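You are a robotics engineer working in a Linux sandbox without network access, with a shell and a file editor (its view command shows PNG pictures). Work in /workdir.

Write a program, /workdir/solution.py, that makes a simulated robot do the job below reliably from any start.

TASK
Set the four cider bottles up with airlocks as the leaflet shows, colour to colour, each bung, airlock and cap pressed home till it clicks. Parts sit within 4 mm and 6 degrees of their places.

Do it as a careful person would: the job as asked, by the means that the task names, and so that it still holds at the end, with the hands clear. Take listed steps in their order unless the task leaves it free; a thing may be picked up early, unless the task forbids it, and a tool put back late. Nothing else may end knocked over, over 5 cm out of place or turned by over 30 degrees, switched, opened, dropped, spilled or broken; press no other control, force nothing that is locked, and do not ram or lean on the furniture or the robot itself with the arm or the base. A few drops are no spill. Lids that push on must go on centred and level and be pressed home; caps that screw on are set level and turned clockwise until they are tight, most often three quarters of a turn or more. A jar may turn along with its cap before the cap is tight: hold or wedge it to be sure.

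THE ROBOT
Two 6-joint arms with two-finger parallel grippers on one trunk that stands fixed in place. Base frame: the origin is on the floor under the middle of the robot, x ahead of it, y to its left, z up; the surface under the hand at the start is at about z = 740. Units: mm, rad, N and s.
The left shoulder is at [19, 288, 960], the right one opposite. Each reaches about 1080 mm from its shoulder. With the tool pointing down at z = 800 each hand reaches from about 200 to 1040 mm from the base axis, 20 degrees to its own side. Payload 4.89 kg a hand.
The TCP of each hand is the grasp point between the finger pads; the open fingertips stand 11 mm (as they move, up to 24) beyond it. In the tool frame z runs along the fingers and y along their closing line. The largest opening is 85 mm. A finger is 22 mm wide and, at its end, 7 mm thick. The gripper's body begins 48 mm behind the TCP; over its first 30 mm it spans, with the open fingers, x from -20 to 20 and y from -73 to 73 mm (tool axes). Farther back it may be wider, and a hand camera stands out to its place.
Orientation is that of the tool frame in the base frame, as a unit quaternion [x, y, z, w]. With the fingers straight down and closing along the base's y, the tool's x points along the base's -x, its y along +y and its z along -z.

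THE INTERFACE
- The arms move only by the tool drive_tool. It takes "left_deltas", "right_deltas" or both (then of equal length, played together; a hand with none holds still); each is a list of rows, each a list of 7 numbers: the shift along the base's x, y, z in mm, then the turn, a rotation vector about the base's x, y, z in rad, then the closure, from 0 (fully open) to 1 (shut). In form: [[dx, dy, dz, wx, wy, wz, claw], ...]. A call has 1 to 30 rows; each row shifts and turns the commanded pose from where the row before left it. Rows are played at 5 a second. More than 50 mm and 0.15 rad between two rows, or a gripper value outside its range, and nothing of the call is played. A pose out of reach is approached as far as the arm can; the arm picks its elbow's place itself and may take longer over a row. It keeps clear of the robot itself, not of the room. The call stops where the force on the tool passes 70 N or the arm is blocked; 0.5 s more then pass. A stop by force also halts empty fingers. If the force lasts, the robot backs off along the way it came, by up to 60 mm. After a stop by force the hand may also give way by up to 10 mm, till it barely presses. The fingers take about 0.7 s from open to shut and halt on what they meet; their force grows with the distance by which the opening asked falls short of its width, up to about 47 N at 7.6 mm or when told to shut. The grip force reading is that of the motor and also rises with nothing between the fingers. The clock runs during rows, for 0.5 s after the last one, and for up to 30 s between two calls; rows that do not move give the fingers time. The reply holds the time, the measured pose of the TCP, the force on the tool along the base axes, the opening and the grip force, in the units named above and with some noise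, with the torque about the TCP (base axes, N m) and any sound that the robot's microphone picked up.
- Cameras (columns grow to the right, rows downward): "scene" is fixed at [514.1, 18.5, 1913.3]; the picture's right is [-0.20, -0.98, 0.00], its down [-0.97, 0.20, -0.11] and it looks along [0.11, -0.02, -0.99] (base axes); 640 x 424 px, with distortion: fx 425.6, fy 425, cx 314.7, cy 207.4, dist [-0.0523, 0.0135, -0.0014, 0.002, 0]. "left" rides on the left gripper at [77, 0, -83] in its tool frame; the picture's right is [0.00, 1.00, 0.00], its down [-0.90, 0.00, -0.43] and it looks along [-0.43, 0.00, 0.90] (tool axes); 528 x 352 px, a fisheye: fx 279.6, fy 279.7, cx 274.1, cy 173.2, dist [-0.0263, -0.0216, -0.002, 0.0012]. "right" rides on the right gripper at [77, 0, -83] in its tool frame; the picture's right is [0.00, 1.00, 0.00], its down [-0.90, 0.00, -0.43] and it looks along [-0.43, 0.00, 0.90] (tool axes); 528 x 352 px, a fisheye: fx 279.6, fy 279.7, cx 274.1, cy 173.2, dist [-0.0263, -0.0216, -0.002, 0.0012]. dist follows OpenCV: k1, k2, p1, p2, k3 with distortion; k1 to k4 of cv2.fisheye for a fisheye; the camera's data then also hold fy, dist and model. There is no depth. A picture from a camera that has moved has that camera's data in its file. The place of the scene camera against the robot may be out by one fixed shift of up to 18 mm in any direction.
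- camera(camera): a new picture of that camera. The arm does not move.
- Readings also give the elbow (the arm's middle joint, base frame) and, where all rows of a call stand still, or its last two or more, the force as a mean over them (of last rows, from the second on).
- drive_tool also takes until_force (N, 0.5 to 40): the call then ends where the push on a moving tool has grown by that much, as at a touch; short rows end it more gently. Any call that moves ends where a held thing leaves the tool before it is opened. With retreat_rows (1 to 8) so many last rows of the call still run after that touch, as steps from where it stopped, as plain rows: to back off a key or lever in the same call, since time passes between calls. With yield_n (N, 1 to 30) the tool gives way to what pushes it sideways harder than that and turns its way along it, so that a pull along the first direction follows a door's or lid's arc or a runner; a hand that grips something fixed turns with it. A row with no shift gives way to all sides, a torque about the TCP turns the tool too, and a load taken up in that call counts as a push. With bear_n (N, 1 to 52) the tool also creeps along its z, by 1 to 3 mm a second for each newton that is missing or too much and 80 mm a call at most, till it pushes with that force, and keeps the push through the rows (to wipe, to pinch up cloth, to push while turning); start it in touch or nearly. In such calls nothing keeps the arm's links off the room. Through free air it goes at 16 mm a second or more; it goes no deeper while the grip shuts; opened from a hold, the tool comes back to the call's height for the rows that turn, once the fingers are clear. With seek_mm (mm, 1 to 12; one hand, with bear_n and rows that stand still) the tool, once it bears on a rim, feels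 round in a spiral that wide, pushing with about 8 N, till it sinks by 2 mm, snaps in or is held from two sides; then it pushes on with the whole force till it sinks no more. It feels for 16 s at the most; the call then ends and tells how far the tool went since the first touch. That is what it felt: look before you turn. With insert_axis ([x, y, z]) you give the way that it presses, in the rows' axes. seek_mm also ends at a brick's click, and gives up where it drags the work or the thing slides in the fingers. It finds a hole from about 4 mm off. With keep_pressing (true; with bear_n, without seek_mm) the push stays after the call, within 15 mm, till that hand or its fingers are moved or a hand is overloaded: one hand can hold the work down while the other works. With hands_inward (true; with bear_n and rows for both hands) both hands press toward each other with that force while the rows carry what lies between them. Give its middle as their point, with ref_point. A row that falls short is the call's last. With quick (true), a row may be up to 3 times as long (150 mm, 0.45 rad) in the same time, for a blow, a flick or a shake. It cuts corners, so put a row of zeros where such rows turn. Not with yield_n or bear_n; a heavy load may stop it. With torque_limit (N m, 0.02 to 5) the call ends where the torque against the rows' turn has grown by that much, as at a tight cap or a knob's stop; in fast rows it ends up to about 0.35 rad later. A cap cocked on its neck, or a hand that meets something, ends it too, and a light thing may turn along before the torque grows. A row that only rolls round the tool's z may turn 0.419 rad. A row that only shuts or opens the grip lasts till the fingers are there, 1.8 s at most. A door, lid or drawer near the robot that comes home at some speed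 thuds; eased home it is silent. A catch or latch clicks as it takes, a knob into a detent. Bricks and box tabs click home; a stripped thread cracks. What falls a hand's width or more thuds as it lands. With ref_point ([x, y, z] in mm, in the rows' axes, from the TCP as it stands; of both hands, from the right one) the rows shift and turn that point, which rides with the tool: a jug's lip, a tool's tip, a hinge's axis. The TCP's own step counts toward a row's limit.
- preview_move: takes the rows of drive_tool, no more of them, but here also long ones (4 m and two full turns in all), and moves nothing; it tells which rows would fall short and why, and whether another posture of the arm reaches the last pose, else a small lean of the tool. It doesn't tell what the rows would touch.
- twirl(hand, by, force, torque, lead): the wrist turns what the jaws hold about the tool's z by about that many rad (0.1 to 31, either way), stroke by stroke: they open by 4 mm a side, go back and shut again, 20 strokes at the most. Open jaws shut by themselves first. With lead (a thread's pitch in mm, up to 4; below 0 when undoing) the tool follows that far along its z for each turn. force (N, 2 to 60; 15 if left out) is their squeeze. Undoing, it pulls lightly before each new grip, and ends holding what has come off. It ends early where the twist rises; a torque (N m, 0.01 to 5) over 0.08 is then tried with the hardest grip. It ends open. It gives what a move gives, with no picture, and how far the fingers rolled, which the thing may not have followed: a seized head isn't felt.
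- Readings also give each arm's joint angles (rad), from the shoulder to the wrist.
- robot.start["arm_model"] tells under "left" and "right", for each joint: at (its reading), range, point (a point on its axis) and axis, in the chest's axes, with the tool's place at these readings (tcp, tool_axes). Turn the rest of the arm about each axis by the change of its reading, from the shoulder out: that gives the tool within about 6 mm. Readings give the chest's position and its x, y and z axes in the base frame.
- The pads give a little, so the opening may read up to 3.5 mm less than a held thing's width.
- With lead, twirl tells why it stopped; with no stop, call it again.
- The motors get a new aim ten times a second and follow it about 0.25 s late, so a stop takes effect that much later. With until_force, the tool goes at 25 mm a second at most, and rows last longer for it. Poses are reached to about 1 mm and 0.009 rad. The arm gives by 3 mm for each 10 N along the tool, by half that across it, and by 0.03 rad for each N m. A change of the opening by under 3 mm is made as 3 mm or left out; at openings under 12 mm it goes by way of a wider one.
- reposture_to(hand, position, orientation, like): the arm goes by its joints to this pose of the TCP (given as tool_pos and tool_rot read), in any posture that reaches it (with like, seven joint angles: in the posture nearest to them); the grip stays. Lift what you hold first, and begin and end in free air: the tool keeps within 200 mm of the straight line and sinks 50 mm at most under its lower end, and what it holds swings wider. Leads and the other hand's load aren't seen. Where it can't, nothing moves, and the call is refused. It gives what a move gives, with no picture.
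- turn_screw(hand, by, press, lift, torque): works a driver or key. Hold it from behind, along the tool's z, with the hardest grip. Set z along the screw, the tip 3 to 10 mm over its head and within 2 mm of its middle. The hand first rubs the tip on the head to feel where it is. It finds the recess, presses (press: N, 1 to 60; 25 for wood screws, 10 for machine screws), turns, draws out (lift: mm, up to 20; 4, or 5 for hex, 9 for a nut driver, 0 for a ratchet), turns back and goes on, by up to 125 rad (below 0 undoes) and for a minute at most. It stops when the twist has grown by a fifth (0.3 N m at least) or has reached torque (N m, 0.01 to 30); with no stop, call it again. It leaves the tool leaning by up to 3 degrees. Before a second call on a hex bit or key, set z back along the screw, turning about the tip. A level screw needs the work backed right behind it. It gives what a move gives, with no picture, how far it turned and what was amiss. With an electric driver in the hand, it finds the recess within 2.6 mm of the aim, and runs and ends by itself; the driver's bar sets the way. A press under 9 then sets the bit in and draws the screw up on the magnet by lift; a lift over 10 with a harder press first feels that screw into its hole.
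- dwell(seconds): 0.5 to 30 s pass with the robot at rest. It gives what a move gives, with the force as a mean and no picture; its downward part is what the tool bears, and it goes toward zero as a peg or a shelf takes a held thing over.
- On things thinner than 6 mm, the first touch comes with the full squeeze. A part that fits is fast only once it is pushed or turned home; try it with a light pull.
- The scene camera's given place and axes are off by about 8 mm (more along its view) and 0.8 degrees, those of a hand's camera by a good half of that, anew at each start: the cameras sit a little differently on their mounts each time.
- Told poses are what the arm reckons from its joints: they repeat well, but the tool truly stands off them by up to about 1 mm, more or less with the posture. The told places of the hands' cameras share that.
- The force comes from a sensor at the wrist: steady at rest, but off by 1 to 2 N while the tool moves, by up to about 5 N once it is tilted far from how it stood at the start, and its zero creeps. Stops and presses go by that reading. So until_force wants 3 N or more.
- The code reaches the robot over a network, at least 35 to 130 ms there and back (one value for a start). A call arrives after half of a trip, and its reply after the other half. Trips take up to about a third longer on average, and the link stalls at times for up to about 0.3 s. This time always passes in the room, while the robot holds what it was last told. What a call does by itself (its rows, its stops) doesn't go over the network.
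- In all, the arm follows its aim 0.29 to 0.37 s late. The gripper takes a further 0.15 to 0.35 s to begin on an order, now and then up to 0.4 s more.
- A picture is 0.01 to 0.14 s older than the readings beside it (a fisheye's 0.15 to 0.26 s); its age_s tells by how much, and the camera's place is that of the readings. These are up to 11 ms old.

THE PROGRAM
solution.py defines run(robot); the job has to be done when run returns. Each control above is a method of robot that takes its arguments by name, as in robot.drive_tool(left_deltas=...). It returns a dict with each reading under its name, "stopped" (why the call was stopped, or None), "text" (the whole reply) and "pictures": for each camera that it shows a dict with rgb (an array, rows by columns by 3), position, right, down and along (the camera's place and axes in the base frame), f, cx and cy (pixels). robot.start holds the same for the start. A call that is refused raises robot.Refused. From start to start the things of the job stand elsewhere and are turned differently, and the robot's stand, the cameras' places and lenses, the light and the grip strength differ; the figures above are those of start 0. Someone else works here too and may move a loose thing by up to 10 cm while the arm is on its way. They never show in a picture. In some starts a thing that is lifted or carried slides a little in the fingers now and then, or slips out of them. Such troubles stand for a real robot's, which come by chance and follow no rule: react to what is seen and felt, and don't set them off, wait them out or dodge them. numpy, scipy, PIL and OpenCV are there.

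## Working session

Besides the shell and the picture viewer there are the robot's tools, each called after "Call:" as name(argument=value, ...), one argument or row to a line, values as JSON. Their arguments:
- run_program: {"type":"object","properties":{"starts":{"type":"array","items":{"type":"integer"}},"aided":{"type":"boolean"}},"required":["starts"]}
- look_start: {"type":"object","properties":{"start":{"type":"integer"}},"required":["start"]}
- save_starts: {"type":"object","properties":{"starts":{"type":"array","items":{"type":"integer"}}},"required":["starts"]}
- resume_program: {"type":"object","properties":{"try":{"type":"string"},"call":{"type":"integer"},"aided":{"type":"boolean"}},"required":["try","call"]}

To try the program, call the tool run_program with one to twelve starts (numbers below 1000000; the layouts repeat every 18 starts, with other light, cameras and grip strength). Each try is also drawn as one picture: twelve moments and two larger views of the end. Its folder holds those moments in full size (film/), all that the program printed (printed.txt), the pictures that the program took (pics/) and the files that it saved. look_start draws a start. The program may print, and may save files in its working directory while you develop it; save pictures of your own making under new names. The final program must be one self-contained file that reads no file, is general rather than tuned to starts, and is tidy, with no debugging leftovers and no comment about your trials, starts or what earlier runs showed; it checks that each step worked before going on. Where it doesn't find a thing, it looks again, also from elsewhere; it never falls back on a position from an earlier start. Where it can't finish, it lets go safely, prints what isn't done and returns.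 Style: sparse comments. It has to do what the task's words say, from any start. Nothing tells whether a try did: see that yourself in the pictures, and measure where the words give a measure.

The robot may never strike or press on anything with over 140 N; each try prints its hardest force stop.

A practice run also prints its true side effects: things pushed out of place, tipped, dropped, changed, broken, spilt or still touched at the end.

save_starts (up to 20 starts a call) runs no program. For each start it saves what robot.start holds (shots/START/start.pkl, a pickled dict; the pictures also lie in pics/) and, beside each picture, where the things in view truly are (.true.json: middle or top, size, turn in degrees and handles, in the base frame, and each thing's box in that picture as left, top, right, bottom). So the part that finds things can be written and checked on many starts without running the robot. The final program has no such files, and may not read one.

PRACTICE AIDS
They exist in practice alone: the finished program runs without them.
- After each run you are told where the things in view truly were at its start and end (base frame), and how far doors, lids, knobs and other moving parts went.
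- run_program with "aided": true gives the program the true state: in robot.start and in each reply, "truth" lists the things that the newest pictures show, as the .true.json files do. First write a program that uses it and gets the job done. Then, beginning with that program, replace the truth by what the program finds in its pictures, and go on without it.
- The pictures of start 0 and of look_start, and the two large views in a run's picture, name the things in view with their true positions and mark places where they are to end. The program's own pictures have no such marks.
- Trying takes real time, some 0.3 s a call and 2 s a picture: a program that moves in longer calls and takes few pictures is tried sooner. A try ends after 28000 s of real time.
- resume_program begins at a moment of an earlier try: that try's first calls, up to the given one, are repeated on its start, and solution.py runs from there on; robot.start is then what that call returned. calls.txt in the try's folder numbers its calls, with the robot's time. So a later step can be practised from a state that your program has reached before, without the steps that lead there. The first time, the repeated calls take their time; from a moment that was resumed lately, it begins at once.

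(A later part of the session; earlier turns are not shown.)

```bash
cd /workdir && cat src/30_find.py src/40_arm.py
```

```text
def first_hit(things, view, uv):
    """For each pixel, the index of the nearest thing (-1 for none) and its look there."""
    rays = view.rays(uv.reshape(-1, 2))
    depth, look = np.moveaxis(np.array([thing.cast(view.eye, rays) for thing in things]), 1, 0)
    nearest = depth.argmin(0)
    return (np.where(np.isfinite(depth.min(0)), nearest, -1).reshape(uv.shape[:-1]),
            look[nearest, np.arange(len(rays))].reshape(uv.shape[:-1]))


def in_line(thing, scene, view):
    """The thing, followed by whatever may overlap it in the picture."""
    def cone(t):
        return np.arcsin(min(1, t.size / norm(t.p - view.eye)))

    ray = unit(thing.p - view.eye)
    return [thing] + [t for t in scene if t is not thing
                      and unit(t.p - view.eye) @ ray > np.cos(cone(t) + cone(thing))]


def edges(thing, view, scene, reach):
    """Measures the paint's border: its points, their pull on the picture, how far off they show, how many were due."""
    points, tangents = thing.lines(view.eye, 3 * norm(thing.p - view.eye) / view.focal[0])
    uv = view.project(points)
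    normal = unit(view.project(points + 0.1 * tangents) - uv)[:, ::-1] * [1, -1]
    things = in_line(thing, scene, view)
    who, look = first_hit(things, view, uv[:, None] + np.array([-2.5, -1.2, -0.12, 0.12, 1.2, 2.5])[:, None] * normal[:, None])
    own = (who == 0) & (look == PAINT)
    alike = np.array([t.colour == thing.colour for t in things] + [False])[who] & np.isin(look, (PAINT, NAME))
    forward = own[:, 1:3].all(1) & ~alike[:, 3:].any(1)
    keep = (forward | (own[:, 3:5].all(1) & ~alike[:, :3].any(1))) & view.shows(points)
    if not keep.any():
        return np.zeros((0, 3)), np.zeros((0, 3)), np.zeros(0), 0
    normal = np.where(forward[:, None], normal, -normal)[keep]
    points, uv = points[keep], uv[keep]

    def profile(image, offsets):
        return sample(image, uv[:, None] + offsets[..., None] * normal[:, None])

    offsets = np.arange(-reach, reach + 0.1, 0.5)
    strength = view.strength(thing.colour)
    step = (profile(strength, offsets - 1.3) - profile(strength, offsets + 1.3)) * (1 - 0.35 * (offsets / reach) ** 2)
    off = offsets[step.argmax(1)]
    for _ in range(2):
        rgb = profile(view.balanced, off[:, None] + np.linspace(-2.25, 2.25, 10))
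        change = rgb[:, 0] - rgb[:, -1]
        level = ((rgb - rgb[:, -1:]) * change[:, None]).sum(-1) / ((change ** 2).sum(-1)[:, None] + 1e-6)
        off = off + np.clip(0.5 * np.clip(level, 0, 1).sum(1) - 2.5, -1, 1)
    found = (step.max(1) > 0.08) & (norm(change, axis=1) > 0.1)
    pull = np.stack([((view.project(points + 0.1 * e) - uv) * normal).sum(1) * 10 for e in np.eye(3)], 1)
    return points[found], pull[found], off[found], len(points)


def fit(things, views, scene, spread, frame=np.eye(3), pivot=None, reaches=(5, 3, 2)):
    """Moves the things as one body onto their borders in the pictures.

    `spread` is how far they may be off: three shifts along and three turns about the frame's axes.
    Returns the share of the border that was found in place, and how many of its points were due.
    """
    pivot = things[0].p if pivot is None else pivot
    stiffness, total = np.diag(1 / np.square(spread, dtype=float)), np.zeros(6)
    for reach in reaches:
        seen = [edges(thing, view, scene, reach) for thing in things for view in views]
        points, pull, off = (np.concatenate([s[i] for s in seen]) for i in range(3))
        due = sum(s[3] for s in seen)
        if len(off) < 8:
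            return 0.0, due
        slope = np.hstack([pull @ frame, np.cross(points - pivot, pull) @ frame])
        step = np.zeros(6)
        for scale in np.geomspace(reach, max(0.45, reach / 5), 5):
            weighted = slope.T / (1 + ((off - slope @ step) / scale) ** 2)
            step = np.linalg.solve(weighted @ slope + stiffness, weighted @ off - stiffness @ total)
        total += step
        move, spin = frame @ step[:3], frame @ step[3:]
        for thing in things:
            thing.shift(move + (turn(spin) - np.eye(3)) @ (thing.p - pivot), spin)
        pivot = pivot + move
    return (np.abs(off - slope @ step) < 1).sum() / due, due


ON_TABLE = (20, 20, 0.01, 1e-4, 1e-4, 0.5)


def agreement(part, view, scene):
    """Overlap between the part's paint and that colour in the picture, and the pixels of paint in view."""
    scale = view.focal[0] / norm(part.p - view.eye)
    u, v = across(part.axis)
    corners = np.array(list(product((-1, 1), repeat=3))) * [RADIUS[part.kind] + 3, RADIUS[part.kind] + 3, HALF[part.kind] + 3]
    corners = view.project(part.p + corners @ np.array([u, v, part.axis]))
    lo, hi = corners.min(0), corners.max(0)
    if (hi < 0).any() or (lo > view.rgb.shape[1::-1]).any():
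        return 0.0, 0.0
    pitch = max(1.0, (hi - lo).max() / 34)
    uv = np.stack(np.meshgrid(*(np.arange(a, b + pitch, pitch) for a, b in zip(lo, hi))), -1)
    things = in_line(part, scene, view)
    who, look = first_hit(things, view, uv)
    alike = np.array([t is not part and t.colour == part.colour for t in things] + [False])[who]
    paint = (who == 0) & (look == PAINT)
    size = 2 * int(np.ceil(4.5 * scale / pitch)) + 1
    around = cv2.dilate((who == 0).astype(np.uint8), cv2.getStructuringElement(cv2.MORPH_ELLIPSE, (size, size))) > 0
    usable = sample(view.usable, uv) > 0.99
    counts = around & ~alike & (look >= PLAIN) & usable
    if (paint & usable).sum() <= 0.6 * (part.cast(view.eye, view.rays(uv.reshape(-1, 2)))[1] == PAINT).sum():
        return 0.0, 0.0
    shown, paint = sample(view.member(part.colour), uv)[counts], paint[counts]
    return np.minimum(shown, paint).sum() / (np.maximum(shown, paint).sum() + 1e-6), paint.sum() * pitch ** 2


def score(part, views, scene):
    overlap, area = np.array([agreement(part, view, scene) for view in views]).T
    return float(overlap @ np.sqrt(area) / (np.sqrt(area).sum() + 2))


def best_views(p, views, count=8):
    return sorted((v for v in views if v.shows(p)[0]), key=lambda v: norm(p - v.eye))[:count]


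def read_label(bottle, views, scene):
    """Finds the side on which the name breaks the bottle's band. Returns whether it was seen in full."""
    u, v = across(bottle.axis)
    angles = np.radians(np.arange(360))[:, None]
    out = np.cos(angles) * u + np.sin(angles) * v
    points = bottle.p + RADIUS["bottle"] * out + (LABEL_HEIGHT + np.array([-5, 0, 5]))[:, None, None] * bottle.axis
    blank, weight = np.full(360, 0.02), np.full(360, 0.05)
    bottle.label = None
    for view in views:
        uv = view.project(points)
        facing = np.maximum((unit(view.eye - points) * out).sum(-1) - 0.15, 0) * 250 / norm(view.eye - bottle.p)
        w = facing * view.shows(points) * (first_hit(in_line(bottle, scene, view), view, uv)[0] == 0)
        strength = sample(view.strength(bottle.colour), uv)
        if (w > 0).sum() > 60:
            full = max(np.percentile(strength[w > 0], 85), TINTS[bottle.colour][3])
            blank, weight = blank + (w * ramp(strength / full, 0.7, 0.2)).sum(0), weight + w.sum(0)
    window = np.where(np.abs(wrap(angles[:, 0])) < 0.55, 1.0, 0.0)
    window = window * (1.3 - np.abs(wrap(angles[:, 0])))
    middle = np.argmax(np.fft.irfft(np.fft.rfft(blank / weight) * np.fft.rfft(window)))
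    near = (middle + np.arange(-42, 43)) % 360
    bottle.label = unit((blank / weight)[near] @ out[near])
    return weight[near[4:-4]].min() > 0.25 and (blank / weight)[near].mean() > 0.4


def resting_guesses(kind, colour, view, uv, neighbours, upset):
    """Ways in which the part could rest on the table with a patch of its paint at this pixel."""
    def at(height, pixel=uv):
        return view.on_plane(pixel, TABLE + height) * [1, 1, 0] + TABLE * UP

    half, radius = HALF[kind], RADIUS[kind]
    patches = {"bottle": [-8], "bung": [7], "airlock": [-5, 15, 35], "float": [0, 12, 18], "cap": [3]}[kind]
    poses = [(at(half + patch) + half * UP, UP) for patch in patches]
    if kind == "bottle":
        poses = [(p + 24 * unit((p - view.eye) * [1, 1, 0]), UP) for p, _ in poses]
    if kind == "airlock":
        spans = at(radius, neighbours) - at(radius)
        poses += [(at(radius) + radius * UP + s - 36 * unit(s), unit(s)) for s in spans if 38 < norm(s) < 68]
    if upset and kind in ("bung", "airlock"):
        poses.append((at(half - patches[0]) + half * UP, -UP))
    if upset and kind in ("bung", "float", "bottle"):
        poses += [(at(radius + 3) + radius * UP - 3 * a, a) for a in heading(np.arange(12) * np.pi / 6)]
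    return [Part(kind, colour, p, axis.copy()) for p, axis in poses]


def on_table(p):
    return 380 < p[0] < 1250 and abs(p[1]) < 850


def play(part):
    """How a part that rests on the table may differ from its estimate."""
    may_lean = (part.kind, part.axis[2] > 0.7) in (("airlock", True), ("bung", False))
    return (20, 20, 2, 0.2, 0.2, 0.5) if may_lean else ON_TABLE


def detect(colour, kinds, views, scene, upset=False):
    """The parts of this colour that rest on the table, surest first, each with its score."""
    found = []
    for view in views:
        mask = (view.member(colour) * view.usable > 0.5).astype(np.uint8)
        if colour == "white":
            mask = cv2.morphologyEx(mask, cv2.MORPH_OPEN, np.ones((5, 5), np.uint8))
        _, labels, stats, middles = cv2.connectedComponentsWithStats(mask)
        blobs = [i for i in np.argsort(-stats[:, 4]) if i and stats[i, 4] >= 25]
        for i in blobs:
            spot = view.on_plane(middles[i], TABLE + 25)
            area = stats[i, 4] * (norm(spot - view.eye) / view.focal[0]) ** 2
            if not 100 < area < 5000 or norm(spot - view.eye) > 650 or not on_table(spot):
                continue
            sure = [part for part, quality in found if quality > 0.62] + [t for t in scene if t.colour == colour]
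            if sure and (first_hit(sure, view, np.argwhere(labels == i)[::5, ::-1] * 1.0)[0] >= 0).mean() > 0.6:
                continue
            ray = view.rays(middles[i:i + 1])
            behind = min(t.cast(view.eye, ray)[0][0] for t in scene) + 45
            for kind in kinds:
                guesses = [g for g in resting_guesses(kind, colour, view, middles[i], middles[blobs], upset)
                           if norm(g.p - view.eye) < behind and all(t.distance(g.p) > 4 for t in scene)]
                marks = [agreement(g, view, scene)[0] for g in guesses]
                if max(marks, default=0) < 0.25:
                    continue
                part = guesses[np.argmax(marks)]
                others = best_views(part.p, views)
                if not others or fit([part], [view], scene, ON_TABLE, reaches=(7, 4, 3))[0] < 0.3:
                    continue
                if kind == "bottle":
                    read_label(part, others, scene)
                share = fit([part], others, scene, play(part), reaches=(4, 3, 2))[0]
                found.append((part, np.sqrt(share * score(part, others, scene))))
    chosen = []
    for part, quality in sorted(found, key=lambda f: -f[1]):
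        if quality > 0.4 and all(min(c.distance(part.p), part.distance(c.p)) > 4 for c, _ in chosen):
            chosen.append((part, quality))
    return chosen


def plan_view(views, colour, points):
    """How much of the colour the views show at these points."""
    total, weight = 0, 1e-3
    for view in views:
        w = view.shows(points) * (300 / norm(points - view.eye, axis=-1)) ** 2
        total, weight = total + w * sample(view.member(colour), view.project(points)), weight + w
    return (total / weight).astype(np.float32)


def find_block(views, colour, size, scene=()):
    """The block of this colour and size on the table, or None."""
    cell = 4.0
    x, y = np.meshgrid(np.arange(400, 1200, cell), np.arange(-760, 760, cell))
    points = np.stack([x, y, 0 * x + TABLE + size[2]], -1)
    shown = plan_view(views, colour, points)
    span = np.arange(-52, 53) * cell
    best = (0.45, None)
    for yaw in np.radians(np.arange(0, 180, 3)):
        axes = turn(yaw * UP)
        gap = outside(np.abs(np.stack(np.meshgrid(span, span), -1) @ axes[:2, :2]) - size[:2] / 2)
        inner, border = gap < 0, (gap > 6) & (gap < 26)
        match = cv2.filter2D(shown, -1, (inner / inner.sum() - border / border.sum()).astype(np.float32))
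        if match.max() > best[0]:
            best = (match.max(), Box(points.reshape(-1, 3)[match.argmax()] - size[2] / 2 * UP, axes, size / 2, colour))
    block = best[1]
    if block and best_views(block.p, views):
        fit([block], best_views(block.p, views), scene, ON_TABLE, reaches=(7, 4, 2))
    return block


def read_tags(stand, views):
    """Turns the stand's frame so that its tags lie at -y, and returns each colour's pocket along x."""
    along = np.linspace(-25, 25, 11)
    local = np.array([[(x + a, TAG_Y, stand.half[2]) for a in along] for x in POCKETS])
    readings = []
    for axes in (stand.axes, stand.axes * [-1, -1, 1]):
        shown = np.array([plan_view(views, c, stand.p + local @ axes.T).mean(1) for c in COLOURS])
        rows, pockets = linear_sum_assignment(-shown)
        readings.append((shown[rows, pockets].mean(), axes, pockets))
    quality, stand.axes, pockets = max(readings, key=lambda r: r[0])
    return {c: POCKETS[i] for c, i in zip(COLOURS, pockets)} if quality > 0.25 else None


def find_leaflet(points):
    """A slab round the leaning board on which many of the features lie, or None."""
    points = points[(points[:, 2] > TABLE + 10) & (points[:, 2] < TABLE + 350) & (norm(points[:, :2], axis=1) < 1500)]
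    if len(points) < 30:
        return None
    trios = points[np.random.default_rng(0).integers(len(points), size=(3000, 3))]
    normals = unit(np.cross(trios[:, 1] - trios[:, 0], trios[:, 2] - trios[:, 0]))
    near = np.abs(points @ normals.T - (trios[:, 0] * normals).sum(1)) < 3
    on = points[near[:, np.argmax(near.sum(0) * (np.abs(np.abs(normals[:, 2]) - 0.55) < 0.35))]]
    if len(on) < 25:
        return None
    normal = np.linalg.svd(on - on.mean(0), full_matrices=False)[2][2]
    normal *= np.sign(normal[2])
    side = unit(np.cross(UP, normal))
    axes = np.array([side, np.cross(normal, side), normal]).T
    local = (on - on.mean(0)) @ axes
    lo = np.array([np.percentile(local[:, 0], 2) - 35, (TABLE - on[:, 2].mean()) / axes[2, 1], -150])
    hi = np.array([np.percentile(local[:, 0], 98) + 35, lo[1] + 300, 2])
    return Box(on.mean(0) + axes @ (lo + hi) / 2, axes, (hi - lo) / 2, "paper")


# The robot rounds each row to these steps.
GRAIN = np.array([0.1, 0.1, 0.1, 0.001, 0.001, 0.001])


class Arm:
    """One arm with its gripper and camera. A held part's pose follows the tool."""

    def __init__(self, robot, name):
        self.robot, self.name = robot, name
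        self.side = 1 if name == "left" else -1
        model = robot.start["arm_model"][name]
        points, axes = np.array(model["point"]), np.array(model["axis"])
        self.base = points[0] + robot.start["chest position"]
        self.upper, self.fore = (norm(np.cross(points[i] - points[j], axes[1])) for i, j in ((3, 1), (4, 3)))
        self.offset = (points[5] - points[0]) @ axes[1]
        self.wrist = abs((points[6] - points[5]) @ axes[5])
        self.hand = abs((model["tcp"] - points[5]) @ axes[6])
        self.rest = Pose(np.array([420, 560 * self.side, TABLE + 360]), tool_axes(heading(0), 0))
        self.mount = np.zeros(6)
        self.held, self.claw, self.clicks = None, 0.0, 0
        self.read(robot.start)
        self.aim = self.pose

    def read(self, reply):
        pose = Pose(np.array(reply[f"{self.name}_tool_pos"], float),
                    Rotation.from_quat(reply[f"{self.name}_tool_rot"]).as_matrix())
        if self.held:
            change = pose.axes @ self.pose.axes.T
            self.held.shift(pose.p + change @ (self.held.p - self.pose.p) - self.held.p, turn_vector(change))
        self.pose, self.width = pose, reply[f"{self.name}_width"]
        self.force = np.array(reply[f"{self.name}_contact_force"], float)
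        self.torque = np.array(reply[f"{self.name}_ft_torque"], float)
        self.clicks += any(word in str(reply.get("heard")) for word in ("snap", "click"))

    def posture(self, pose):
        """How hard the poses are for the arm (infinite if out of reach), and points along its wrist and forearm."""
        along = pose.axes[..., 2]
        wrist = pose.p - self.hand * along
        span = norm((wrist - self.base)[..., :2], axis=-1)
        swing = bearing(wrist - self.base) - np.arcsin(np.clip(self.offset / span, -1, 1))
        lateral = heading(swing + np.pi / 2)
        link = unit(np.cross(along, lateral))
        knee = wrist - self.wrist * link
        end = knee - self.offset * lateral
        stretch = norm(end - self.base, axis=-1)
        slack = self.upper + self.fore - stretch
        roll = np.arccos(np.clip(-(link * pose.axes[..., 0]).sum(-1), -1, 1))
        possible = (slack > 10) & (stretch > 200) & (roll < 2.95) & (along[..., 2] < -0.42) & (self.side * swing > -1.05)
        strain = 2 * np.exp(-slack / 15) + np.exp(4 * (roll - 2.9)) + 0.1 * roll + (1 + along[..., 2])
        cosine = np.clip((self.fore ** 2 + stretch ** 2 - self.upper ** 2) / (2 * self.fore * stretch), -1, 1)[..., None]
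        back = unit(self.base - end)
        forearm = cosine * back + np.sqrt(1 - cosine ** 2) * np.cross(lateral, back)
        points = [wrist + 30 * along, wrist - 25 * along, knee + 40 * link, knee - 25 * link, (knee + end) / 2,
                  end - 0.15 * self.offset * lateral] + [end + d * forearm for d in (50, 110, 170, 230)]
        return np.where(possible, strain, np.inf), np.stack(points, -2)

    def gaps(self, pose, width, things, load=None):
        balls = hand_balls(width) if load is None else np.vstack([hand_balls(width), load])
        limb = self.posture(pose)[1]
        return clearance(np.concatenate([pose.place(balls[:, :3]), limb], -2),
                         np.append(balls[:, 3], [55] * limb.shape[-2]), things)

    def drive(self, rows, **options):
        """Plays the rows. Returns whether a touch that was asked for ended them."""
        for i in range(0, len(rows), 30):
            chunk = [[*map(float, row), self.claw] for row in rows[i:i + 30]]
            reply = self.robot.drive_tool(**{f"{self.name}_deltas": chunk}, **options)
            self.read(reply)
            trace(self, reply, len(chunk), options)  #D
            if reply["stopped"]:
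                self.aim = self.pose
            if self.held and self.width < 4:
                part, self.held, self.aim = self.held, None, self.pose
                raise Trouble(f"the {part} is not in the hand")
            if reply["stopped"] and not options:
                raise Trouble(f"the {self.name} arm was stopped: {reply['stopped']}")
            if reply["stopped"]:
                return True
        return False

    def follow(self, way, leeway=4, **options):
        p, axes = np.vstack([[self.aim.p], way.p]), np.vstack([[self.aim.axes], way.axes])
        rows = np.hstack([np.diff(p, axis=0), turn_vector(axes[1:] @ np.swapaxes(axes[:-1], 1, 2))])
        rows = np.diff(np.round(rows.cumsum(0) / GRAIN), axis=0, prepend=0) * GRAIN
        self.aim = way[-1]
        touched = self.drive(np.vstack([rows, np.zeros(6)]), **options)
        off, askew = self.pose.p - self.aim.p, turn_vector(self.pose.axes @ self.aim.axes.T)
        if norm(off) > leeway or norm(askew) > leeway / 80:
            self.aim = self.pose
            raise Trouble(f"the {self.name} arm fell short")
        if norm(off) < 3:
            self.aim = Pose(self.aim.p + 0.2 * off, turn(0.2 * askew) @ self.aim.axes)
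        return touched

    def slide(self, goal, stride=20, leeway=4):
        self.follow(between(self.aim, goal, stride), leeway)

    def touch(self, goal, force=5, stride=4):
        return self.follow(between(self.aim, goal, stride), 3 + force, until_force=force)

    def grip(self, width):
        if abs(closure(width) - self.claw) > 0.01:
            self.claw = closure(width)
            self.drive(np.zeros((1, 6)))

    def route(self, goal, things):
        """The lowest clear way to the goal, as three legs: up, across and down."""
        load = None
        if self.held:
            load = part_balls(self.held)
            load[:, :3] = (load[:, :3] - self.pose.p) @ self.pose.axes

        def least_gap(way):
            return np.min(self.gaps(way, self.width, things, load))

        def over(pose, level, pull):
            return pose.moved(max(0, level - pose.p[2]) * UP + pull * unit((self.base - pose.p) * [1, 1, 0]))

        start = self.aim
        needed = min(least_gap(start) - 1.5, 4), 14, min(max(least_gap(goal) - 1.5, 0), 4)
        for level, pull, laps in product(np.arange(min(start.p[2], goal.p[2]), TABLE + 480, 20), (0, 35, 110), (0, 1, -1)):
            a, b = over(start, level, pull), over(goal, level, pull)
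            legs = between(start, a, 10), between(a, b, 12, laps), between(b, goal, 10)
            if all(np.isfinite(self.posture(leg)[0][:-1]).all() for leg in legs) and all(
                    least_gap(leg) > gap for leg, gap in zip(legs, needed)):
                return between(start, a, 25), between(a, b, 42, laps), between(b, goal, 20)
        raise Trouble(f"the {self.name} arm finds no clear way")

    def travel(self, goal, things):
        for leg in self.route(goal, things):
            if len(leg.p) > 1 or norm(leg.p - self.aim.p) + norm(leg.axes - self.aim.axes) > 0.01:
                self.follow(leg)

    def look(self):
        picture = self.robot.camera(camera=self.name)["pictures"][self.name]
        view = View(picture, self.mount, [self.pose.place(corners) for corners in finger_outlines(self.width)])
        snapshot(self, view)  #D
        return view
```

```bash
cd /workdir && cat src/50_plan.py src/60_job.py
```

```text
# Ways to hold each part: the heights on it that the pads stay over (from above) or under (from below),
# how far they stay back from its axis, its width there, and a cost.
HOLDS = {
    "bottle": [(43, 65, 0, 33, 0)],
    "bung": [(2.5, 11.8, 0, 35, 0)],
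    "airlock": [(0, 30, 0, 34, 0), (14, 44, 0, 34, 0.3), (-12, 16, 0, 34, 0.3), (0, 30, 6, 34, 1.5), (-45, -19, 0, 9.4, 2)],
    "float": [(10, -10, 0, 21, 0), (0, 0, 6.5, 21, 2)],
    "cap": [(-4.8, 4.8, 0, 41, 0)],
}
LEAN_COST = {"bottle": 1, "bung": 2, "airlock": 0.7, "float": 3, "cap": 3}
SPINS = np.radians(np.arange(0, 360, 10))
PAD = 11.0
RELAY_COST = 6.0


@dataclass(frozen=True)
class Grip:
    pitch: float
    height: float
    setback: float
    width: float
    cost: float

    def pose(self, part, spin):
        """The tool's pose when it holds the part from this side."""
        front = part.label if part.label is not None else heading(0) if abs(part.axis[2]) > 0.7 else -UP
        side = unit(np.cross(part.axis, front))
        ahead = heading(spin) @ np.array([np.cross(side, part.axis), side, part.axis])
        pads = part.p + self.height * part.axis - self.setback * np.sign(self.pitch) * ahead
        return Pose(pads, tool_axes(ahead, self.pitch, part.axis)).backed(tip_depth(self.width) - PAD)


def grips_for(kind):
    grips = []
    for (floor, ceiling, setback, width, cost), pitch in product(HOLDS[kind], np.radians(np.arange(-180, 180, 15))):
        down = np.cos(pitch)
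        corner = PAD * (abs(down) + abs(np.sin(pitch)))
        height = floor + corner if down > -0.01 else ceiling - corner
        if HALF[kind] * abs(down) - height * down <= 27:
            grips.append(Grip(pitch, height, setback, width, cost))
    return grips


def pushes_for(kind):
    """Ways to set the lowest edges of both fingertips on the part's top."""
    pitches = np.radians([0, 15, -15, 30, -30, 45, -45])
    return [Grip(pitch, HALF[kind] + PAD * (c + s), PAD * (s - c), 22, 4 * s)
            for pitch, c, s in zip(pitches, np.cos(pitches), np.abs(np.sin(pitches)))]


GRIPS = {kind: grips_for(kind) for kind in KINDS}


@dataclass
class Transfer:
    """Taking a part with one grip and setting it down as `target` shows it."""
    cost: float
    arm: Arm
    grip: Grip
    take_spin: float
    leave_spin: float
    target: Part


def approach(pose):
    """The poses that the hand passes on its way to and from this one."""
    stops = [pose, pose.backed(25), pose.backed(55), pose.moved(30 * UP), pose.moved(30 * UP).backed(45)]
    return Pose(np.array([s.p for s in stops]), np.array([s.axes for s in stops]))


def effort(part, arms, things, grips=None):
    """The cost of holding the part where it is, by arm, grip and spin."""
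    grips = grips or GRIPS[part.kind]
    poses = [grip.pose(part, SPINS) for grip in grips]
    poses = approach(Pose(np.array([s.p for s in poses]), np.array([s.axes for s in poses])))
    widths = np.array([grip.width for grip in grips])[:, None]
    costs = []
    for arm in arms:
        cost = arm.posture(poses)[0].max(0)
        for width in np.unique(widths):
            chosen = np.isfinite(cost) & (widths == width)
            if chosen.any():
                gap, headroom = (g.min(0) for g in arm.gaps(poses[:, chosen], width + 8, things))
                cost[chosen] += np.where((gap > 1.5) & (headroom > 1.5), 4 * np.exp(-np.abs(gap) / 6), np.inf)
        costs.append(cost)
    return np.array(costs)


def transfer(part, taking, target, leaving, arms):
    grips = GRIPS[part.kind]
    cost = taking[..., None] + leaving[..., None, :] + np.array(
        [g.cost + LEAN_COST[part.kind] * 2 * np.sin(g.pitch) ** 2 * (1 if target.home else 0.2) for g in grips])[:, None, None]
    if part.kind == "bottle":
        off = np.abs(wrap(SPINS[:, None] - SPINS))
        cost = cost + (3 * (off > 0.01) if target.home else 0) + 0.5 * off
    best = np.unravel_index(cost.argmin(), cost.shape)
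    return Transfer(cost[best], arms[best[0]], grips[best[1]], SPINS[best[2]], SPINS[best[3]], target)


def free_spots(area, things, arms):
    """A few open places on the table that both arms reach well."""
    x, y = np.meshgrid(np.arange(480, 900, 20.0), np.arange(-400, 401, 20.0))
    spots = np.array([(a, b, TABLE + 10) for a, b in zip(x.flat, y.flat) if cv2.pointPolygonTest(area, (a, b), True) > 0])
    room = np.min([thing.distance(spots) for thing in things], 0)
    worth = 5 * np.minimum(room, 70) - np.max([norm(spots - arm.base, axis=1) for arm in arms], 0).clip(800)
    chosen = []
    for i in np.argsort(-worth):
        if room[i] > 42 and len(chosen) < 4 and all(norm(spots[i] - other) > 80 for other in chosen):
            chosen.append(spots[i])
    return [spot - 10 * UP for spot in chosen]


def stopovers(part, spots):
    """Ways in which the part could wait at these spots for a new grip."""
    poses = []
    if part.kind != "airlock":
        poses += [(spot + HALF[part.kind] * UP, UP) for spot in spots]
    if part.kind == "airlock" or part.axis[2] < 0.7:
        poses += [(spot + RADIUS[part.kind] * UP, a) for spot in spots for a in heading(np.arange(6) * np.pi / 3)]
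    return [replace(part, p=p, axis=axis, home=False) for p, axis in poses]


def cheapest(part, options):
    best = min(options, key=lambda option: option.cost, default=None)
    if not best or not np.isfinite(best.cost):
        raise Trouble(f"no grip brings the {part} to its place")
    return best


def relays(part, taking, goal, seating, arms, things, area):
    """Transfers to a stopover, each with the cost of the whole way to the goal."""
    options = []
    for stop in stopovers(part, free_spots(area, things, arms)) if np.isfinite(taking).any() else []:
        waiting = effort(stop, arms, things)
        options.append(transfer(part, taking, stop, waiting, arms))
        options[-1].cost += RELAY_COST + min(transfer(stop, waiting, goal, seating, arms).cost, 40)
    return options


def vantages(point, side, distance):
    """Tool poses from which the camera sees the point, and how far each is from the wished slant view."""
    swing, slope = np.radians(list(product((0, 35, -35, 75, -75, 130, -130, 180), (45, 58, 72)))).T
    rays = -np.cos(slope)[:, None] * heading(bearing(side) + swing) - np.sin(slope)[:, None] * UP
    axes = tool_axes(heading(SPINS[::2, None]), np.radians([-30, -15, 0, 15, 30, 45])).reshape(-1, 3, 3)
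    seen = np.einsum("ri,aij->raj", rays, axes)
    awry = ((seen[..., 0] + 0.24) / 0.27) ** 2 + (seen[..., 1] / 0.5) ** 2
    ray, tool = np.nonzero((awry < 1) & (seen[..., 2] > 0))
    poses = Pose(point - distance * rays[ray] - axes[tool] @ LENS, axes[tool])
    return poses, awry[ray, tool] + 2 * np.abs(swing[ray]) + 3 * slope[ray]


# Where the left hand surveys from: x, y, height over the table, heading and pitch. The right hand mirrors it.
SURVEY = [(560, 450, 280, 0, 0), (850, 420, 280, 0, 0), (850, 130, 280, 0, 0), (560, 130, 280, 0, 0),
          (740, 160, 220, 110, 15), (700, 180, 220, 55, 0), (720, 200, 210, 30, -20), (620, 260, 210, -30, 22),
          (700, 240, 220, -90, 0), (760, 220, 220, -150, -15)]


class Bench:
    """What is known about the table, and the looking that keeps it up to date."""

    def __init__(self, robot):
        self.arms = [Arm(robot, "left"), Arm(robot, "right")]
        self.parts = [Part(kind, "white" if kind == "float" else colour) for kind in KINDS for colour in COLOURS]
        self.stacks = {colour: [] for colour in COLOURS}
        self.stand = self.rack = self.leaflet = self.pockets = self.area = None
        self.last_seen, self.labels_read = {}, set()
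        _D['job'] = self  #D

    def scene(self, *without):
        known = [self.stand, self.rack, self.leaflet] + [part for part in self.parts if part.p is not None]
        return [thing for thing in known if thing and thing not in without]

    def goal(self, part, colour):
        """The part as it is to sit on this colour's stack."""
        stack = self.stacks[colour]
        below = self.stand.p + self.pockets[colour] * self.stand.axes[:, 0]
        if stack:
            below = stack[-1].p + HALF[stack[-1].kind] * stack[-1].axis
        label = -self.stand.axes[:, 1] if part.kind == "bottle" else None
        return replace(part, p=np.append(below[:2], TABLE + HOME[part.kind]), axis=UP, label=label, home=True)

    def travel(self, arm, pose):
        if arm is not self.arm:
            self.travel(self.arm, self.arm.rest)
            self.arm = arm
        idle = [Box(a.pose.p + 180 * UP, np.eye(3), np.array([120, 80, 200])) for a in self.arms if a is not arm]
        arm.travel(pose, self.scene(arm.held) + idle)

    def survey(self):
        features, views = [], []
        for arm in self.arms:
            arm.slide(arm.rest, 42)
        for arm in self.arms:
            for x, y, z, yaw, pitch in SURVEY:
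                axes = tool_axes(heading(np.radians(yaw * arm.side)), np.radians(pitch))
                self.travel(arm, Pose(np.array([x, y * arm.side, TABLE + z]), axes))
                views.append(arm.look())
            features.append(calibrate(views[-len(SURVEY):]))
        self.leaflet = find_leaflet(np.vstack(features))
        self.rack = find_block(views, "brown", RACK_SIZE)
        self.stand = find_block(views, "wood", STAND_SIZE)
        self.pockets = self.stand and read_tags(self.stand, views)
        if not self.pockets:
            raise Trouble("the stand was not found")
        self.discover(views, False)
        self.area = cv2.convexHull(np.float32([thing.p[:2] for thing in self.scene(self.leaflet)]))

    def discover(self, views, upset):
        """Looks through the pictures for the parts whose places are not known."""
        for colour in COLOURS + ("white",):
            lost = [part for part in self.parts if part.colour == colour and part.p is None]
            kinds = [kind for kind in KINDS if any(part.kind == kind for part in lost)]
            for found, quality in detect(colour, kinds, views, self.scene(), upset) if lost else []:
                part = next((part for part in lost if part.kind == found.kind and part.p is None), None)
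                log('found', found, found.p, found.axis, '%.2f' % quality, bool(part))  #D
                if part and quality > 0.5:
                    part.p, part.axis = found.p, found.axis
                    if part.kind == "bottle" and read_label(part, views, self.scene()):
                        self.labels_read.add(part)

    def view_of(self, point, side, distance=240):
        poses, cost = vantages(point, side, distance)
        costs = np.array([cost + arm.posture(poses)[0] + 2 * (arm is not self.arm)
                          + np.where(np.min(arm.gaps(poses, WIDE, self.scene()), 0) > 25, 0, np.inf) for arm in self.arms])
        which, best = np.unravel_index(costs.argmin(), costs.shape)
        if not np.isfinite(costs[which, best]):
            raise Trouble("there is no place to look from")
        self.travel(self.arms[which], poses[best])
        self.arm.grip(WIDE)
        return self.arm.look()

    def look_at_label(self, bottle):
        views = []
        while len(views) < 3 and bottle not in self.labels_read:
            views.append(self.view_of(bottle.p, turn(0.6 * (len(views) == 2) * UP) @ bottle.label))
            self.sight(bottle, views)
            if read_label(bottle, views, self.scene()):
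                self.labels_read.add(bottle)
            log('label', bottle, '%.1f' % np.degrees(bearing(bottle.label) + np.pi / 2), bottle in self.labels_read)  #D

    def forget(self, part):
        if part.p is not None:
            self.last_seen[part], part.p = part.p, None
        self.labels_read.discard(part)

    def find_on_seat(self, part, colour):
        goal, scene = self.goal(part, colour), self.scene()
        views = [self.view_of(goal.p, heading(angle), 200) for angle in (2.4, -2.4)]
        trials = [replace(goal, p=goal.p + share * ENTRY[part.kind] * UP, label=None) for share in (0, 0.5, 1)]
        shares = [fit([t], views, scene, (3, 3, 3, 0.02, 0.02, 1e-4), reaches=(8, 4, 2))[0] for t in trials]
        marks = np.sqrt([share * score(t, views, scene) for t, share in zip(trials, shares)])
        log('on seat?', part, marks, [t.p - goal.p for t in trials])  #D
        if marks.max() > 0.55:
            part.p, part.axis = trials[marks.argmax()].p, trials[marks.argmax()].axis

    def search(self, part, colour):
        """Looks for a lost part, first where it was last and then all over the table."""
        near = self.last_seen.get(part, self.stand.p)
        log('search', part, near)  #D
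        if norm(near - self.goal(part, colour).p) < 100:
            self.find_on_seat(part, colour)
        spots = [np.array([x, y, TABLE]) for x in (580, 880) for y in (-500, -250, 0, 250, 520)]
        for spot in [np.append(near[:2], TABLE)] + sorted(spots, key=lambda spot: norm(spot - near)):
            if part.p is None:
                self.discover([self.view_of(spot, heading(angle), 330) for angle in (2.0, -2.0)], True)
        if part.p is None:
            raise Trouble(f"the {part} was not found")

    def sight(self, part, views):
        """Refines a resting part's place, and makes sure that the newest picture shows it there."""
        trial, scene = replace(part), self.scene(part)
        fit([trial], views, scene, play(part), reaches=(7, 4, 2))
        share, due = fit([replace(trial)], views[-1:], scene, play(part), reaches=(2,))
        overlap, area = agreement(trial, views[-1], scene)
        log('sight', part, trial.p, 'moved', trial.p - part.p, trial.axis, 'share %.2f/%d overlap %.2f/%d' % (share, due, overlap, area))  #D
        if due < 20:
            return
        if share < 0.35 or (area > 500 and overlap < 0.3):
            raise Trouble(f"the {part} is no longer there")
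        part.p, part.axis = trial.p, trial.axis
```

```bash
cd /workdir && cat src/70_work.py dev/debug_head.py dev/build.py dev/lg.sh dev/common.py dev/t_plan.py
```

```text
FLOAT_FALL = 11.5
ATTEMPTS = 8


class Job(Bench):
    def opening(self, pose, width, *without):
        """The opening that leaves the most room both to the part and to its neighbours."""
        def room(margin):
            return min(margin, self.arm.gaps(approach(pose)[:3], width + 2 * margin, self.scene(*without))[0].min())

        return width + 2 * max((4, 6, 9, 13), key=room)

    def take(self, part, move):
        arm, views = move.arm, []
        pose = move.grip.pose(part, move.take_spin)
        self.travel(arm, pose.moved(30 * UP).backed(45))
        arm.grip(self.opening(pose, move.grip.width, part))
        arm.slide(pose.backed(55))
        for _ in range(2):
            views.append(arm.look())
            self.sight(part, views)
            pose = move.grip.pose(part, move.take_spin)
            if len(views) == 1:
                arm.slide(pose.backed(48))
            if norm(pose.p - arm.pose.p) > 1 and arm.touch(pose, 6):
                raise Trouble(f"the hand met something at the {part}")
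        arm.grip(0)
        if not 0.6 * move.grip.width < arm.width < move.grip.width + 3:
            raise Trouble(f"the grip missed the {part}")
        closing = arm.pose.axes[:, 1]
        part.p = part.p - (part.p - arm.pose.p) @ closing * closing
        part.axis = unit(part.axis - part.axis @ closing * closing)
        arm.held = part
        arm.slide(arm.aim.moved(30 * UP), 10)

    def let_go(self, *without):
        arm = self.arm
        part, arm.held = arm.held, None
        arm.slide(arm.pose, leeway=10)
        arm.grip(self.opening(arm.pose, max(arm.width, HOLDS[part.kind][0][3]), part, *without))
        arm.slide(arm.aim.backed(55), 12, 10)

    def check_hold(self, views):
        """Measures how the part sits in the fingers."""
        arm, part = self.arm, self.arm.held
        trial = replace(part)
        pads = arm.pose.backed(PAD - tip_depth(arm.width)).p
        share, due = fit([trial], views, self.scene(part), (1, 1, 0.3, 0.005, 0.02, 0.005), arm.pose.axes, pads, (9, 5, 3, 2))
        log('hold', part, 'moved(tool)', (trial.p - part.p) @ arm.pose.axes, 'axis', part.axis, trial.axis, 'share %.2f/%d' % (share, due), 'w', arm.width)  #D
        if share > 0.5:
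            part.p, part.axis = trial.p, trial.axis

    def check_seat(self, colour, views):
        stack = self.stacks[colour]
        seat = stack[-1] if stack else self.stand
        trial = replace(seat)
        share, due = fit([trial], views, self.scene(seat), (2, 2, 0.01, 1e-4, 1e-4, 0.005), reaches=(6, 3, 2))
        log('seat', seat if stack else 'stand', trial.p, 'moved', trial.p - seat.p, 'share %.2f/%d' % (share, due))  #D
        if share > 0.4 and due > 25:
            vars(seat).update(vars(trial))

    def bringing(self, place, axis=UP):
        """The tool pose that brings the held part to this place."""
        arm = self.arm
        change = turn(np.cross(arm.held.axis, axis))
        return Pose(place + change @ (arm.pose.p - arm.held.p), change @ arm.pose.axes)

    def set_down(self, stop, grip, spin):
        arm, part = self.arm, self.arm.held
        self.travel(arm, grip.pose(stop, spin).moved(30 * UP))
        self.check_hold([arm.look()])
        arm.slide(self.bringing(stop.p + 28 * UP, stop.axis))
        if not arm.touch(arm.aim.moved(-45 * UP), 4, 2.5):
            raise Trouble(f"the {part} did not meet the table")
        part.p, part.axis = np.append(part.p[:2], stop.p[2]), stop.axis
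        self.let_go()

    def press(self, part, zero, pushes):
        """Pushes straight down, harder and harder, till the part clicks or the fingers slide."""
        arm = self.arm
        along, start = arm.pose.axes[:, 2], arm.pose.p[2]
        give = 0.15 * np.eye(3) + 0.15 * np.outer(along, along) + 0.22 * np.outer(UP, UP)
        for push in pushes:
            if arm.clicks or arm.pose.p[2] < start - 5:
                break
            arm.slide(arm.aim.moved(give @ (arm.force - zero - push * UP)), 3, 60)
        part.clicked = arm.clicks > 0

    def seat(self, part, colour, move):
        arm, entry = move.arm, ENTRY[part.kind]
        fall = FLOAT_FALL if part.kind == "float" else 0
        self.travel(arm, move.grip.pose(move.target, move.leave_spin).moved(30 * UP).backed(45))
        view = arm.look()
        self.check_hold([view])
        self.check_seat(colour, [view])
        arm.clicks = 0
        for offset in [0 * UP] + list(1.2 * heading(np.arange(6) * np.pi / 3)):
            arm.slide(self.bringing(self.goal(part, colour).p + (entry + 5) * UP), 12)
            view = arm.look()
            self.check_hold([view])
            self.check_seat(colour, [view])
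            place = self.goal(part, colour).p
            zero = arm.force
            arm.slide(self.bringing(place + offset + (entry + 2) * UP))
            bottom = arm.aim.p[2] - entry - (2 - fall if fall else 9)
            for force in (4, 7):
                touched = arm.touch(arm.aim.moved((bottom - arm.aim.p[2]) * UP), force, 2)
                log('TOUCH', part, touched, 'offset', offset, 'rel', part.p - place)  #D
                if part.p[2] - place[2] < fall + 4:
                    if part.kind in CLICKING:
                        self.press(part, zero, (12, 22, 30))
                    log('SEATED', part, 'rel', part.p - place, part.clicked)  #D
                    self.let_go(*self.stacks[colour])
                    part.p, part.axis = place, UP
                    return
            arm.slide(arm.aim.moved(-3 * UP), 3, 60)  #D
            arm.slide(arm.pose.moved((place[2] + entry + 3 - part.p[2]) * UP), 8, 10)
        raise Trouble(f"the {part} would not go home")

    def push_home(self, part, colour):
        """Presses a part that stands on its seat home with the fingertips."""
        pushes = pushes_for(part.kind)
        cost = effort(part, self.arms, self.scene(part, *self.stacks[colour]), pushes)
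        cost += [[[push.cost + (arm is not self.arm)] for push in pushes] for arm in self.arms]
        which, push, spin = np.unravel_index(cost.argmin(), cost.shape)
        if not np.isfinite(cost.min()):
            raise Trouble(f"no hand reaches the top of the {part}")
        arm, pose = self.arms[which], pushes[push].pose(part, SPINS[spin])
        self.travel(arm, pose.moved(30 * UP).backed(20))
        self.sight(part, [arm.look()])
        arm.grip(pushes[push].width)
        arm.slide(pushes[push].pose(part, SPINS[spin]).moved(12 * UP))
        zero, arm.clicks = arm.force, 0
        if arm.touch(arm.aim.moved(-22 * UP), 4, 2):
            self.press(part, zero, (15, 28, 38, 46, 53, 57))
        arm.slide(arm.pose.moved(30 * UP), 12)
        log('PUSHED', part, part.clicked)  #D
        if not part.clicked:
            raise Trouble(f"the {part} did not click")

    def plan(self, part, colour, doubts, coming=()):
        """The next transfer on the part's way home. With things to come in its way, it is one to a stopover."""
        goal, things = self.goal(part, colour), self.scene(part)
        goal.p[2] += FLOAT_FALL if part.kind == "float" else 0
        taking = effort(part, self.arms, things) + [[[doubts.count((a, g))] for g in GRIPS[part.kind]] for a in self.arms]
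        seating = effort(goal, self.arms, self.scene(part, *self.stacks[colour]))
        options = [] if coming else [transfer(part, taking, goal, seating, self.arms)]
        if coming or options[0].cost > RELAY_COST + 2 + taking.min() + seating.min():
            options += relays(part, taking, goal, seating, self.arms, things + list(coming), self.area)
        move = cheapest(part, options)
        log('PLAN', part, part.p, move.arm.name, move.grip, np.degrees([move.grip.pitch, move.take_spin, move.leave_spin]), move.target.p, '%.1f' % move.cost)  #D
        return move

    def carry_out(self, part, colour, move):
        """Makes the transfer. If it fails with the part in hand, the part goes back to where it was."""
        origin = replace(part)
        try:
            self.take(part, move)
            if move.target.home:
                self.seat(part, colour, move)
            else:
                self.set_down(move.target, move.grip, move.leave_spin)
        except Trouble:
            if self.arm.held:
                self.set_down(origin, move.grip, move.take_spin)
            raise

    def withdraw(self):
        """Frees the hand after a mishap."""
        arm = self.arm
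        with suppress(Trouble):
            if arm.held:
                arm.touch(arm.aim.moved((TABLE - arm.held.p[2]) * UP), 4)
                self.let_go()
            else:
                arm.grip(min(arm.width + 12, WIDE) if arm.claw == 1 else arm.width)
                arm.slide(arm.aim.backed(45), 12, 20)

    def sits(self, part, colour):
        goal = self.goal(part, colour)
        return norm(part.p - goal.p) < 5 and part.axis[2] > 0.98

    def faces_front(self, part):
        return part.label is None or -part.label @ self.stand.axes[:, 1] > np.cos(np.radians(3))

    def advance(self, part, colour, doubts):
        """Brings the part a step nearer to its place. Returns whether it is home."""
        if part.p is None:
            self.search(part, colour)
        if part.kind == "bottle":
            self.look_at_label(part)
        if not (self.sits(part, colour) and self.faces_front(part)):
            move = self.plan(part, colour, doubts)
            doubts.append((move.arm, move.grip))
            self.carry_out(part, colour, move)
            doubts.pop()
            if not move.target.home:
                return False
        if part.kind in CLICKING and not part.clicked:
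            self.push_home(part, colour)
        if part.kind == "bottle":
            self.labels_read.discard(part)
            self.look_at_label(part)
        else:
            self.sight(part, [self.arm.look()])
        return self.faces_front(part)

    def mishap(self, part, trouble):
        print(f"{trouble}; looking again")
        log('TROUBLE', trouble)  #D
        self.withdraw()
        self.forget(part)

    def install(self, kind, colour):
        part = min((p for p in self.parts if p.kind == kind and p.colour in (colour, "white") and not p.home),
                   key=lambda p: np.inf if p.p is None else norm(p.p - self.goal(p, colour).p))
        doubts = []
        for _ in range(ATTEMPTS):
            try:
                if self.advance(part, colour, doubts):
                    part.home = True
                    self.stacks[colour].append(part)
                    return
            except Trouble as trouble:
                self.mishap(part, trouble)
                _D['mishaps'] = _D.get('mishaps', 0) + 1  #D
                if _D['mishaps'] > 5: raise  #D

    def to_come(self, part):
        """The stacks as they will stand when it is this part's turn."""
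        return [self.goal(Part(kind, colour), colour) for kind in KINDS[:KINDS.index(part.kind) + 1] for colour in COLOURS]

    def bring_forward(self, parts):
        """Moves parts out from where the bottles would shut them in. Returns those that are still there."""
        remaining = []
        for part in parts:
            colour = part.colour if part.colour in COLOURS else COLOURS[1]
            try:
                move = self.plan(part, colour, [], self.to_come(part))
            except Trouble:
                remaining.append(part)
                continue
            try:
                self.carry_out(part, colour, move)
            except Trouble as trouble:
                self.mishap(part, trouble)
        return remaining

    def run(self):
        self.survey()
        fixtures = [thing for thing in self.scene() if isinstance(thing, Box)]
        shut_in = [part for part in self.parts if part.kind != "bottle" and part.p is not None
                   and effort(part, self.arms, fixtures + self.to_come(part)).min() > effort(part, self.arms, fixtures).min() + 3]
        for kind, colour in product(KINDS, COLOURS):
            if len(self.stacks[colour]) == KINDS.index(kind):
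                shut_in = self.bring_forward(shut_in) if kind == "bottle" else []
                self.install(kind, colour)
        self.travel(self.arm, self.arm.rest)


def run(robot):
    try:
        Job(robot).run()
    except Trouble as trouble:
        print(trouble)
    print({c[0]: len(s) for c, s in _D['job'].stacks.items()}, 'real %d s' % (_time.time() - _D['t0']))  #D
import pickle, time as _time
np.set_printoptions(suppress=True, precision=2, linewidth=200)
_D = {'log': None, 'n': 0, 'job': None, 't': 0, 'look': 0, 'truth': None, 't0': _time.time()}
def log(*a):
    if _D['log'] is None: _D['log'] = open('log.txt', 'w')
    print(*a, file=_D['log'], flush=True)
def trace(arm, reply, n, options):
    _D['n'] += 1; _D['t'] = reply['t']
    if reply.get('truth'): _D['truth'] = reply['truth']
    log('   .%d t%.0f %s n%d' % (_D['n'], reply['t'], arm.name[0], n), arm.pose.p.round(1), 'e', (arm.pose.p - arm.aim.p).round(1), '%.3f' % norm(turn_vector(arm.pose.axes @ arm.aim.axes.T)), 'F', arm.force.round(1), 'T', arm.torque, 'w', arm.width, options or '', (reply['stopped'] or '')[:110], reply.get('heard') or '')
def snapshot(arm, view):
    _D['n'] += 1; view.n = _D['n']
    job = _D['job']
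    with open('looks.pkl', 'ab') as f:
        pickle.dump(dict(n=_D['n'], arm=arm.name, p=arm.pose.p, axes=arm.pose.axes, width=arm.width, mount=arm.mount.copy(), state=job and dump_state(job)), f)
    log('   .%d look %s' % (_D['n'], arm.name))
def dump_state(job):
    d = lambda t: t and {k: (v.copy() if isinstance(v, np.ndarray) else v) for k, v in vars(t).items()}
    return dict(parts=[d(p) for p in job.parts], stand=d(job.stand), rack=d(job.rack), leaflet=d(job.leaflet), pockets=job.pockets, area=job.area,
                mounts=[a.mount.copy() for a in job.arms], held=[a.held and job.parts.index(a.held) for a in job.arms], claw=[a.claw for a in job.arms])


import sys, glob, re
mode = sys.argv[1]
files = sorted(glob.glob('/workdir/src/*.py'))
src = ''.join(open(f).read() for f in files)
if mode == 'final':
    src = ''.join(l for l in src.splitlines(True) if not l.rstrip().endswith('#D')).rstrip() + '\n'
else:
    src += '\n\n' + open('/workdir/dev/debug_head.py').read()
    for f in sys.argv[2:]: src += open(f).read()
open('/workdir/solution.py', 'w').write(src)
compile(src, 'solution.py', 'exec'); print(len(src.splitlines()), 'lines')
#!/bin/bash
# lg.sh try 'from-regex' nlines
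grep -m1 -A${3:-30} "$2" /workdir/runs/$1/log.txt | sed -e 's/Grip([^[]*//' -e "s/{'until_force': \([0-9.]*\)}/U\1/" -e 's/\[ */[/g' -e 's/ *\]/]/g' | tr -s ' ' | cut -c1-${4:-150}
import glob, json, os, sys, time, pickle
_src = ''.join(open(f).read() for f in sorted(glob.glob('/workdir/src/*.py')))
open('/workdir/tmp/sol.py', 'w').write(_src)
sys.path.insert(0, '/workdir/tmp')
from sol import *
import sol
np.set_printoptions(suppress=True, precision=2, linewidth=170)
_A = np.array([[0, 1, 0], [-0.9029, 0, -0.4298], [-0.4298, 0, 0.9029]]).T
def loadview(f, mount, width=85):
    d = json.load(open(f[:-4] + '.json')); d['rgb'] = cv2.imread(f)[:, :, ::-1].copy()
    Rt = np.array([d['right'], d['down'], d['along']]).T @ _A.T
    tcp = np.array(d['position']) - Rt @ [77.3, 0, -82.7]
    v = View(d, mount, [tcp + o @ Rt.T for o in finger_outlines(width)]); v.name = os.path.basename(f); v.tcp = tcp; v.Rt = Rt
    return v
def survey(s, run='004'):
    out = {}
    for h in ('left', 'right'):
        f = f'/workdir/tmp/m_{s}_{h}.npy'; m = np.load(f) if os.path.exists(f) else np.zeros(6)
        out[h] = [loadview(g, m) for g in sorted(glob.glob(f'/workdir/runs/{run}_start{s}/pics/*_{h}.png'))]
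        if not os.path.exists(f): calibrate(out[h]); np.save(f, m)
    return out
def truth(s):
    out = []
    for t in json.load(open(f'/workdir/shots/{s % 18}/pics/000_scene.true.json'))['things']:
        n = t['name'].split(); y = np.radians(t['yaw'])
        if n[-1] == 'stand': stand = Box(np.array(t['centre']), turn(y * UP), STAND_SIZE / 2); continue
        out.append(Part(n[-1].replace('dustcap', 'cap'), n[0], np.array(t['centre']), UP.copy() if t['tilt'] == 0 else -heading(y), label=heading(y - np.pi / 2) if n[-1] == 'bottle' else None))
    return out, stand
def grid(ims, cols):
    H = max(i.shape[0] for i in ims); W = max(i.shape[1] for i in ims)
    ims = [cv2.copyMakeBorder(i, 0, H - i.shape[0], 0, W - i.shape[1], 0) for i in ims]
    while len(ims) % cols: ims.append(np.zeros_like(ims[0]))
    return np.vstack([np.hstack(ims[i:i + cols]) for i in range(0, len(ims), cols)])
from common import *
class R: pass
def world(s):
    f=f'/workdir/tmp/world_{s}.pkl'
    if not os.path.exists(f):
        S=survey(s); vs=S['left']+S['right']; pts=np.vstack([calibrate(S[h]) for h in S])
        leaf=find_leaflet(pts); st=find_block(vs,'wood',STAND_SIZE); rk=find_block(vs,'brown',RACK_SIZE); tags=read_tags(st,vs)
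        got=[]
        for c in COLOURS+('white',): got+=[p for p,q in detect(c,('float',) if c=='white' else ('bottle','bung','airlock','cap'),vs,[leaf,st,rk]+got)]
        pickle.dump((leaf,st,rk,tags,got),open(f,'wb'))
    return pickle.load(open(f,'rb'))
if __name__=='__main__':
  for s in map(int,sys.argv[1:]):
    leaf,st,rk,tags,parts=world(s); r=R(); r.start=pickle.load(open(f'/workdir/shots/{s}/start.pkl','rb')); arms=[Arm(r,'left'),Arm(r,'right')]
    area=cv2.convexHull(np.float32([p.p[:2] for p in parts+[st,rk]])); stacks={c:[] for c in COLOURS}; t0=time.time(); line=''
    for k in KINDS:
        line+='\n  '+k[:3]
        for c in COLOURS:
            part=[p for p in parts if p.kind==k and p.colour in (c,'white') and not p.home][0]
            goal=replace(part,p=(st.p+tags[c]*st.axes[:,0])*[1,1,0]+(TABLE+HOME[k]+11*(k=='float'))*UP,axis=UP,label=-st.axes[:,1] if k=='bottle' else None,home=True)
            for i in range(3):
                try: t=plan(part,goal,arms,[leaf,st,rk]+[p for p in parts if p is not part],stacks[c],area)
                except Trouble as e: line+=' FAIL%s'%part.p.round(); t=Transfer(0,0,0,0,0,goal)
                else: line+=' %s%+.0f(%.1f)%s'%(t.arm.name[0],np.degrees(t.grip.pitch),t.cost,'~' if k=='bottle' and t.take_spin!=t.leave_spin else '')
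                part.p,part.axis,part.home=t.target.p,t.target.axis,t.target.home
                if part.home: break
            line+=' |'; stacks[c].append(part)
    print(s,'%.0fs'%(time.time()-t0),line)
```

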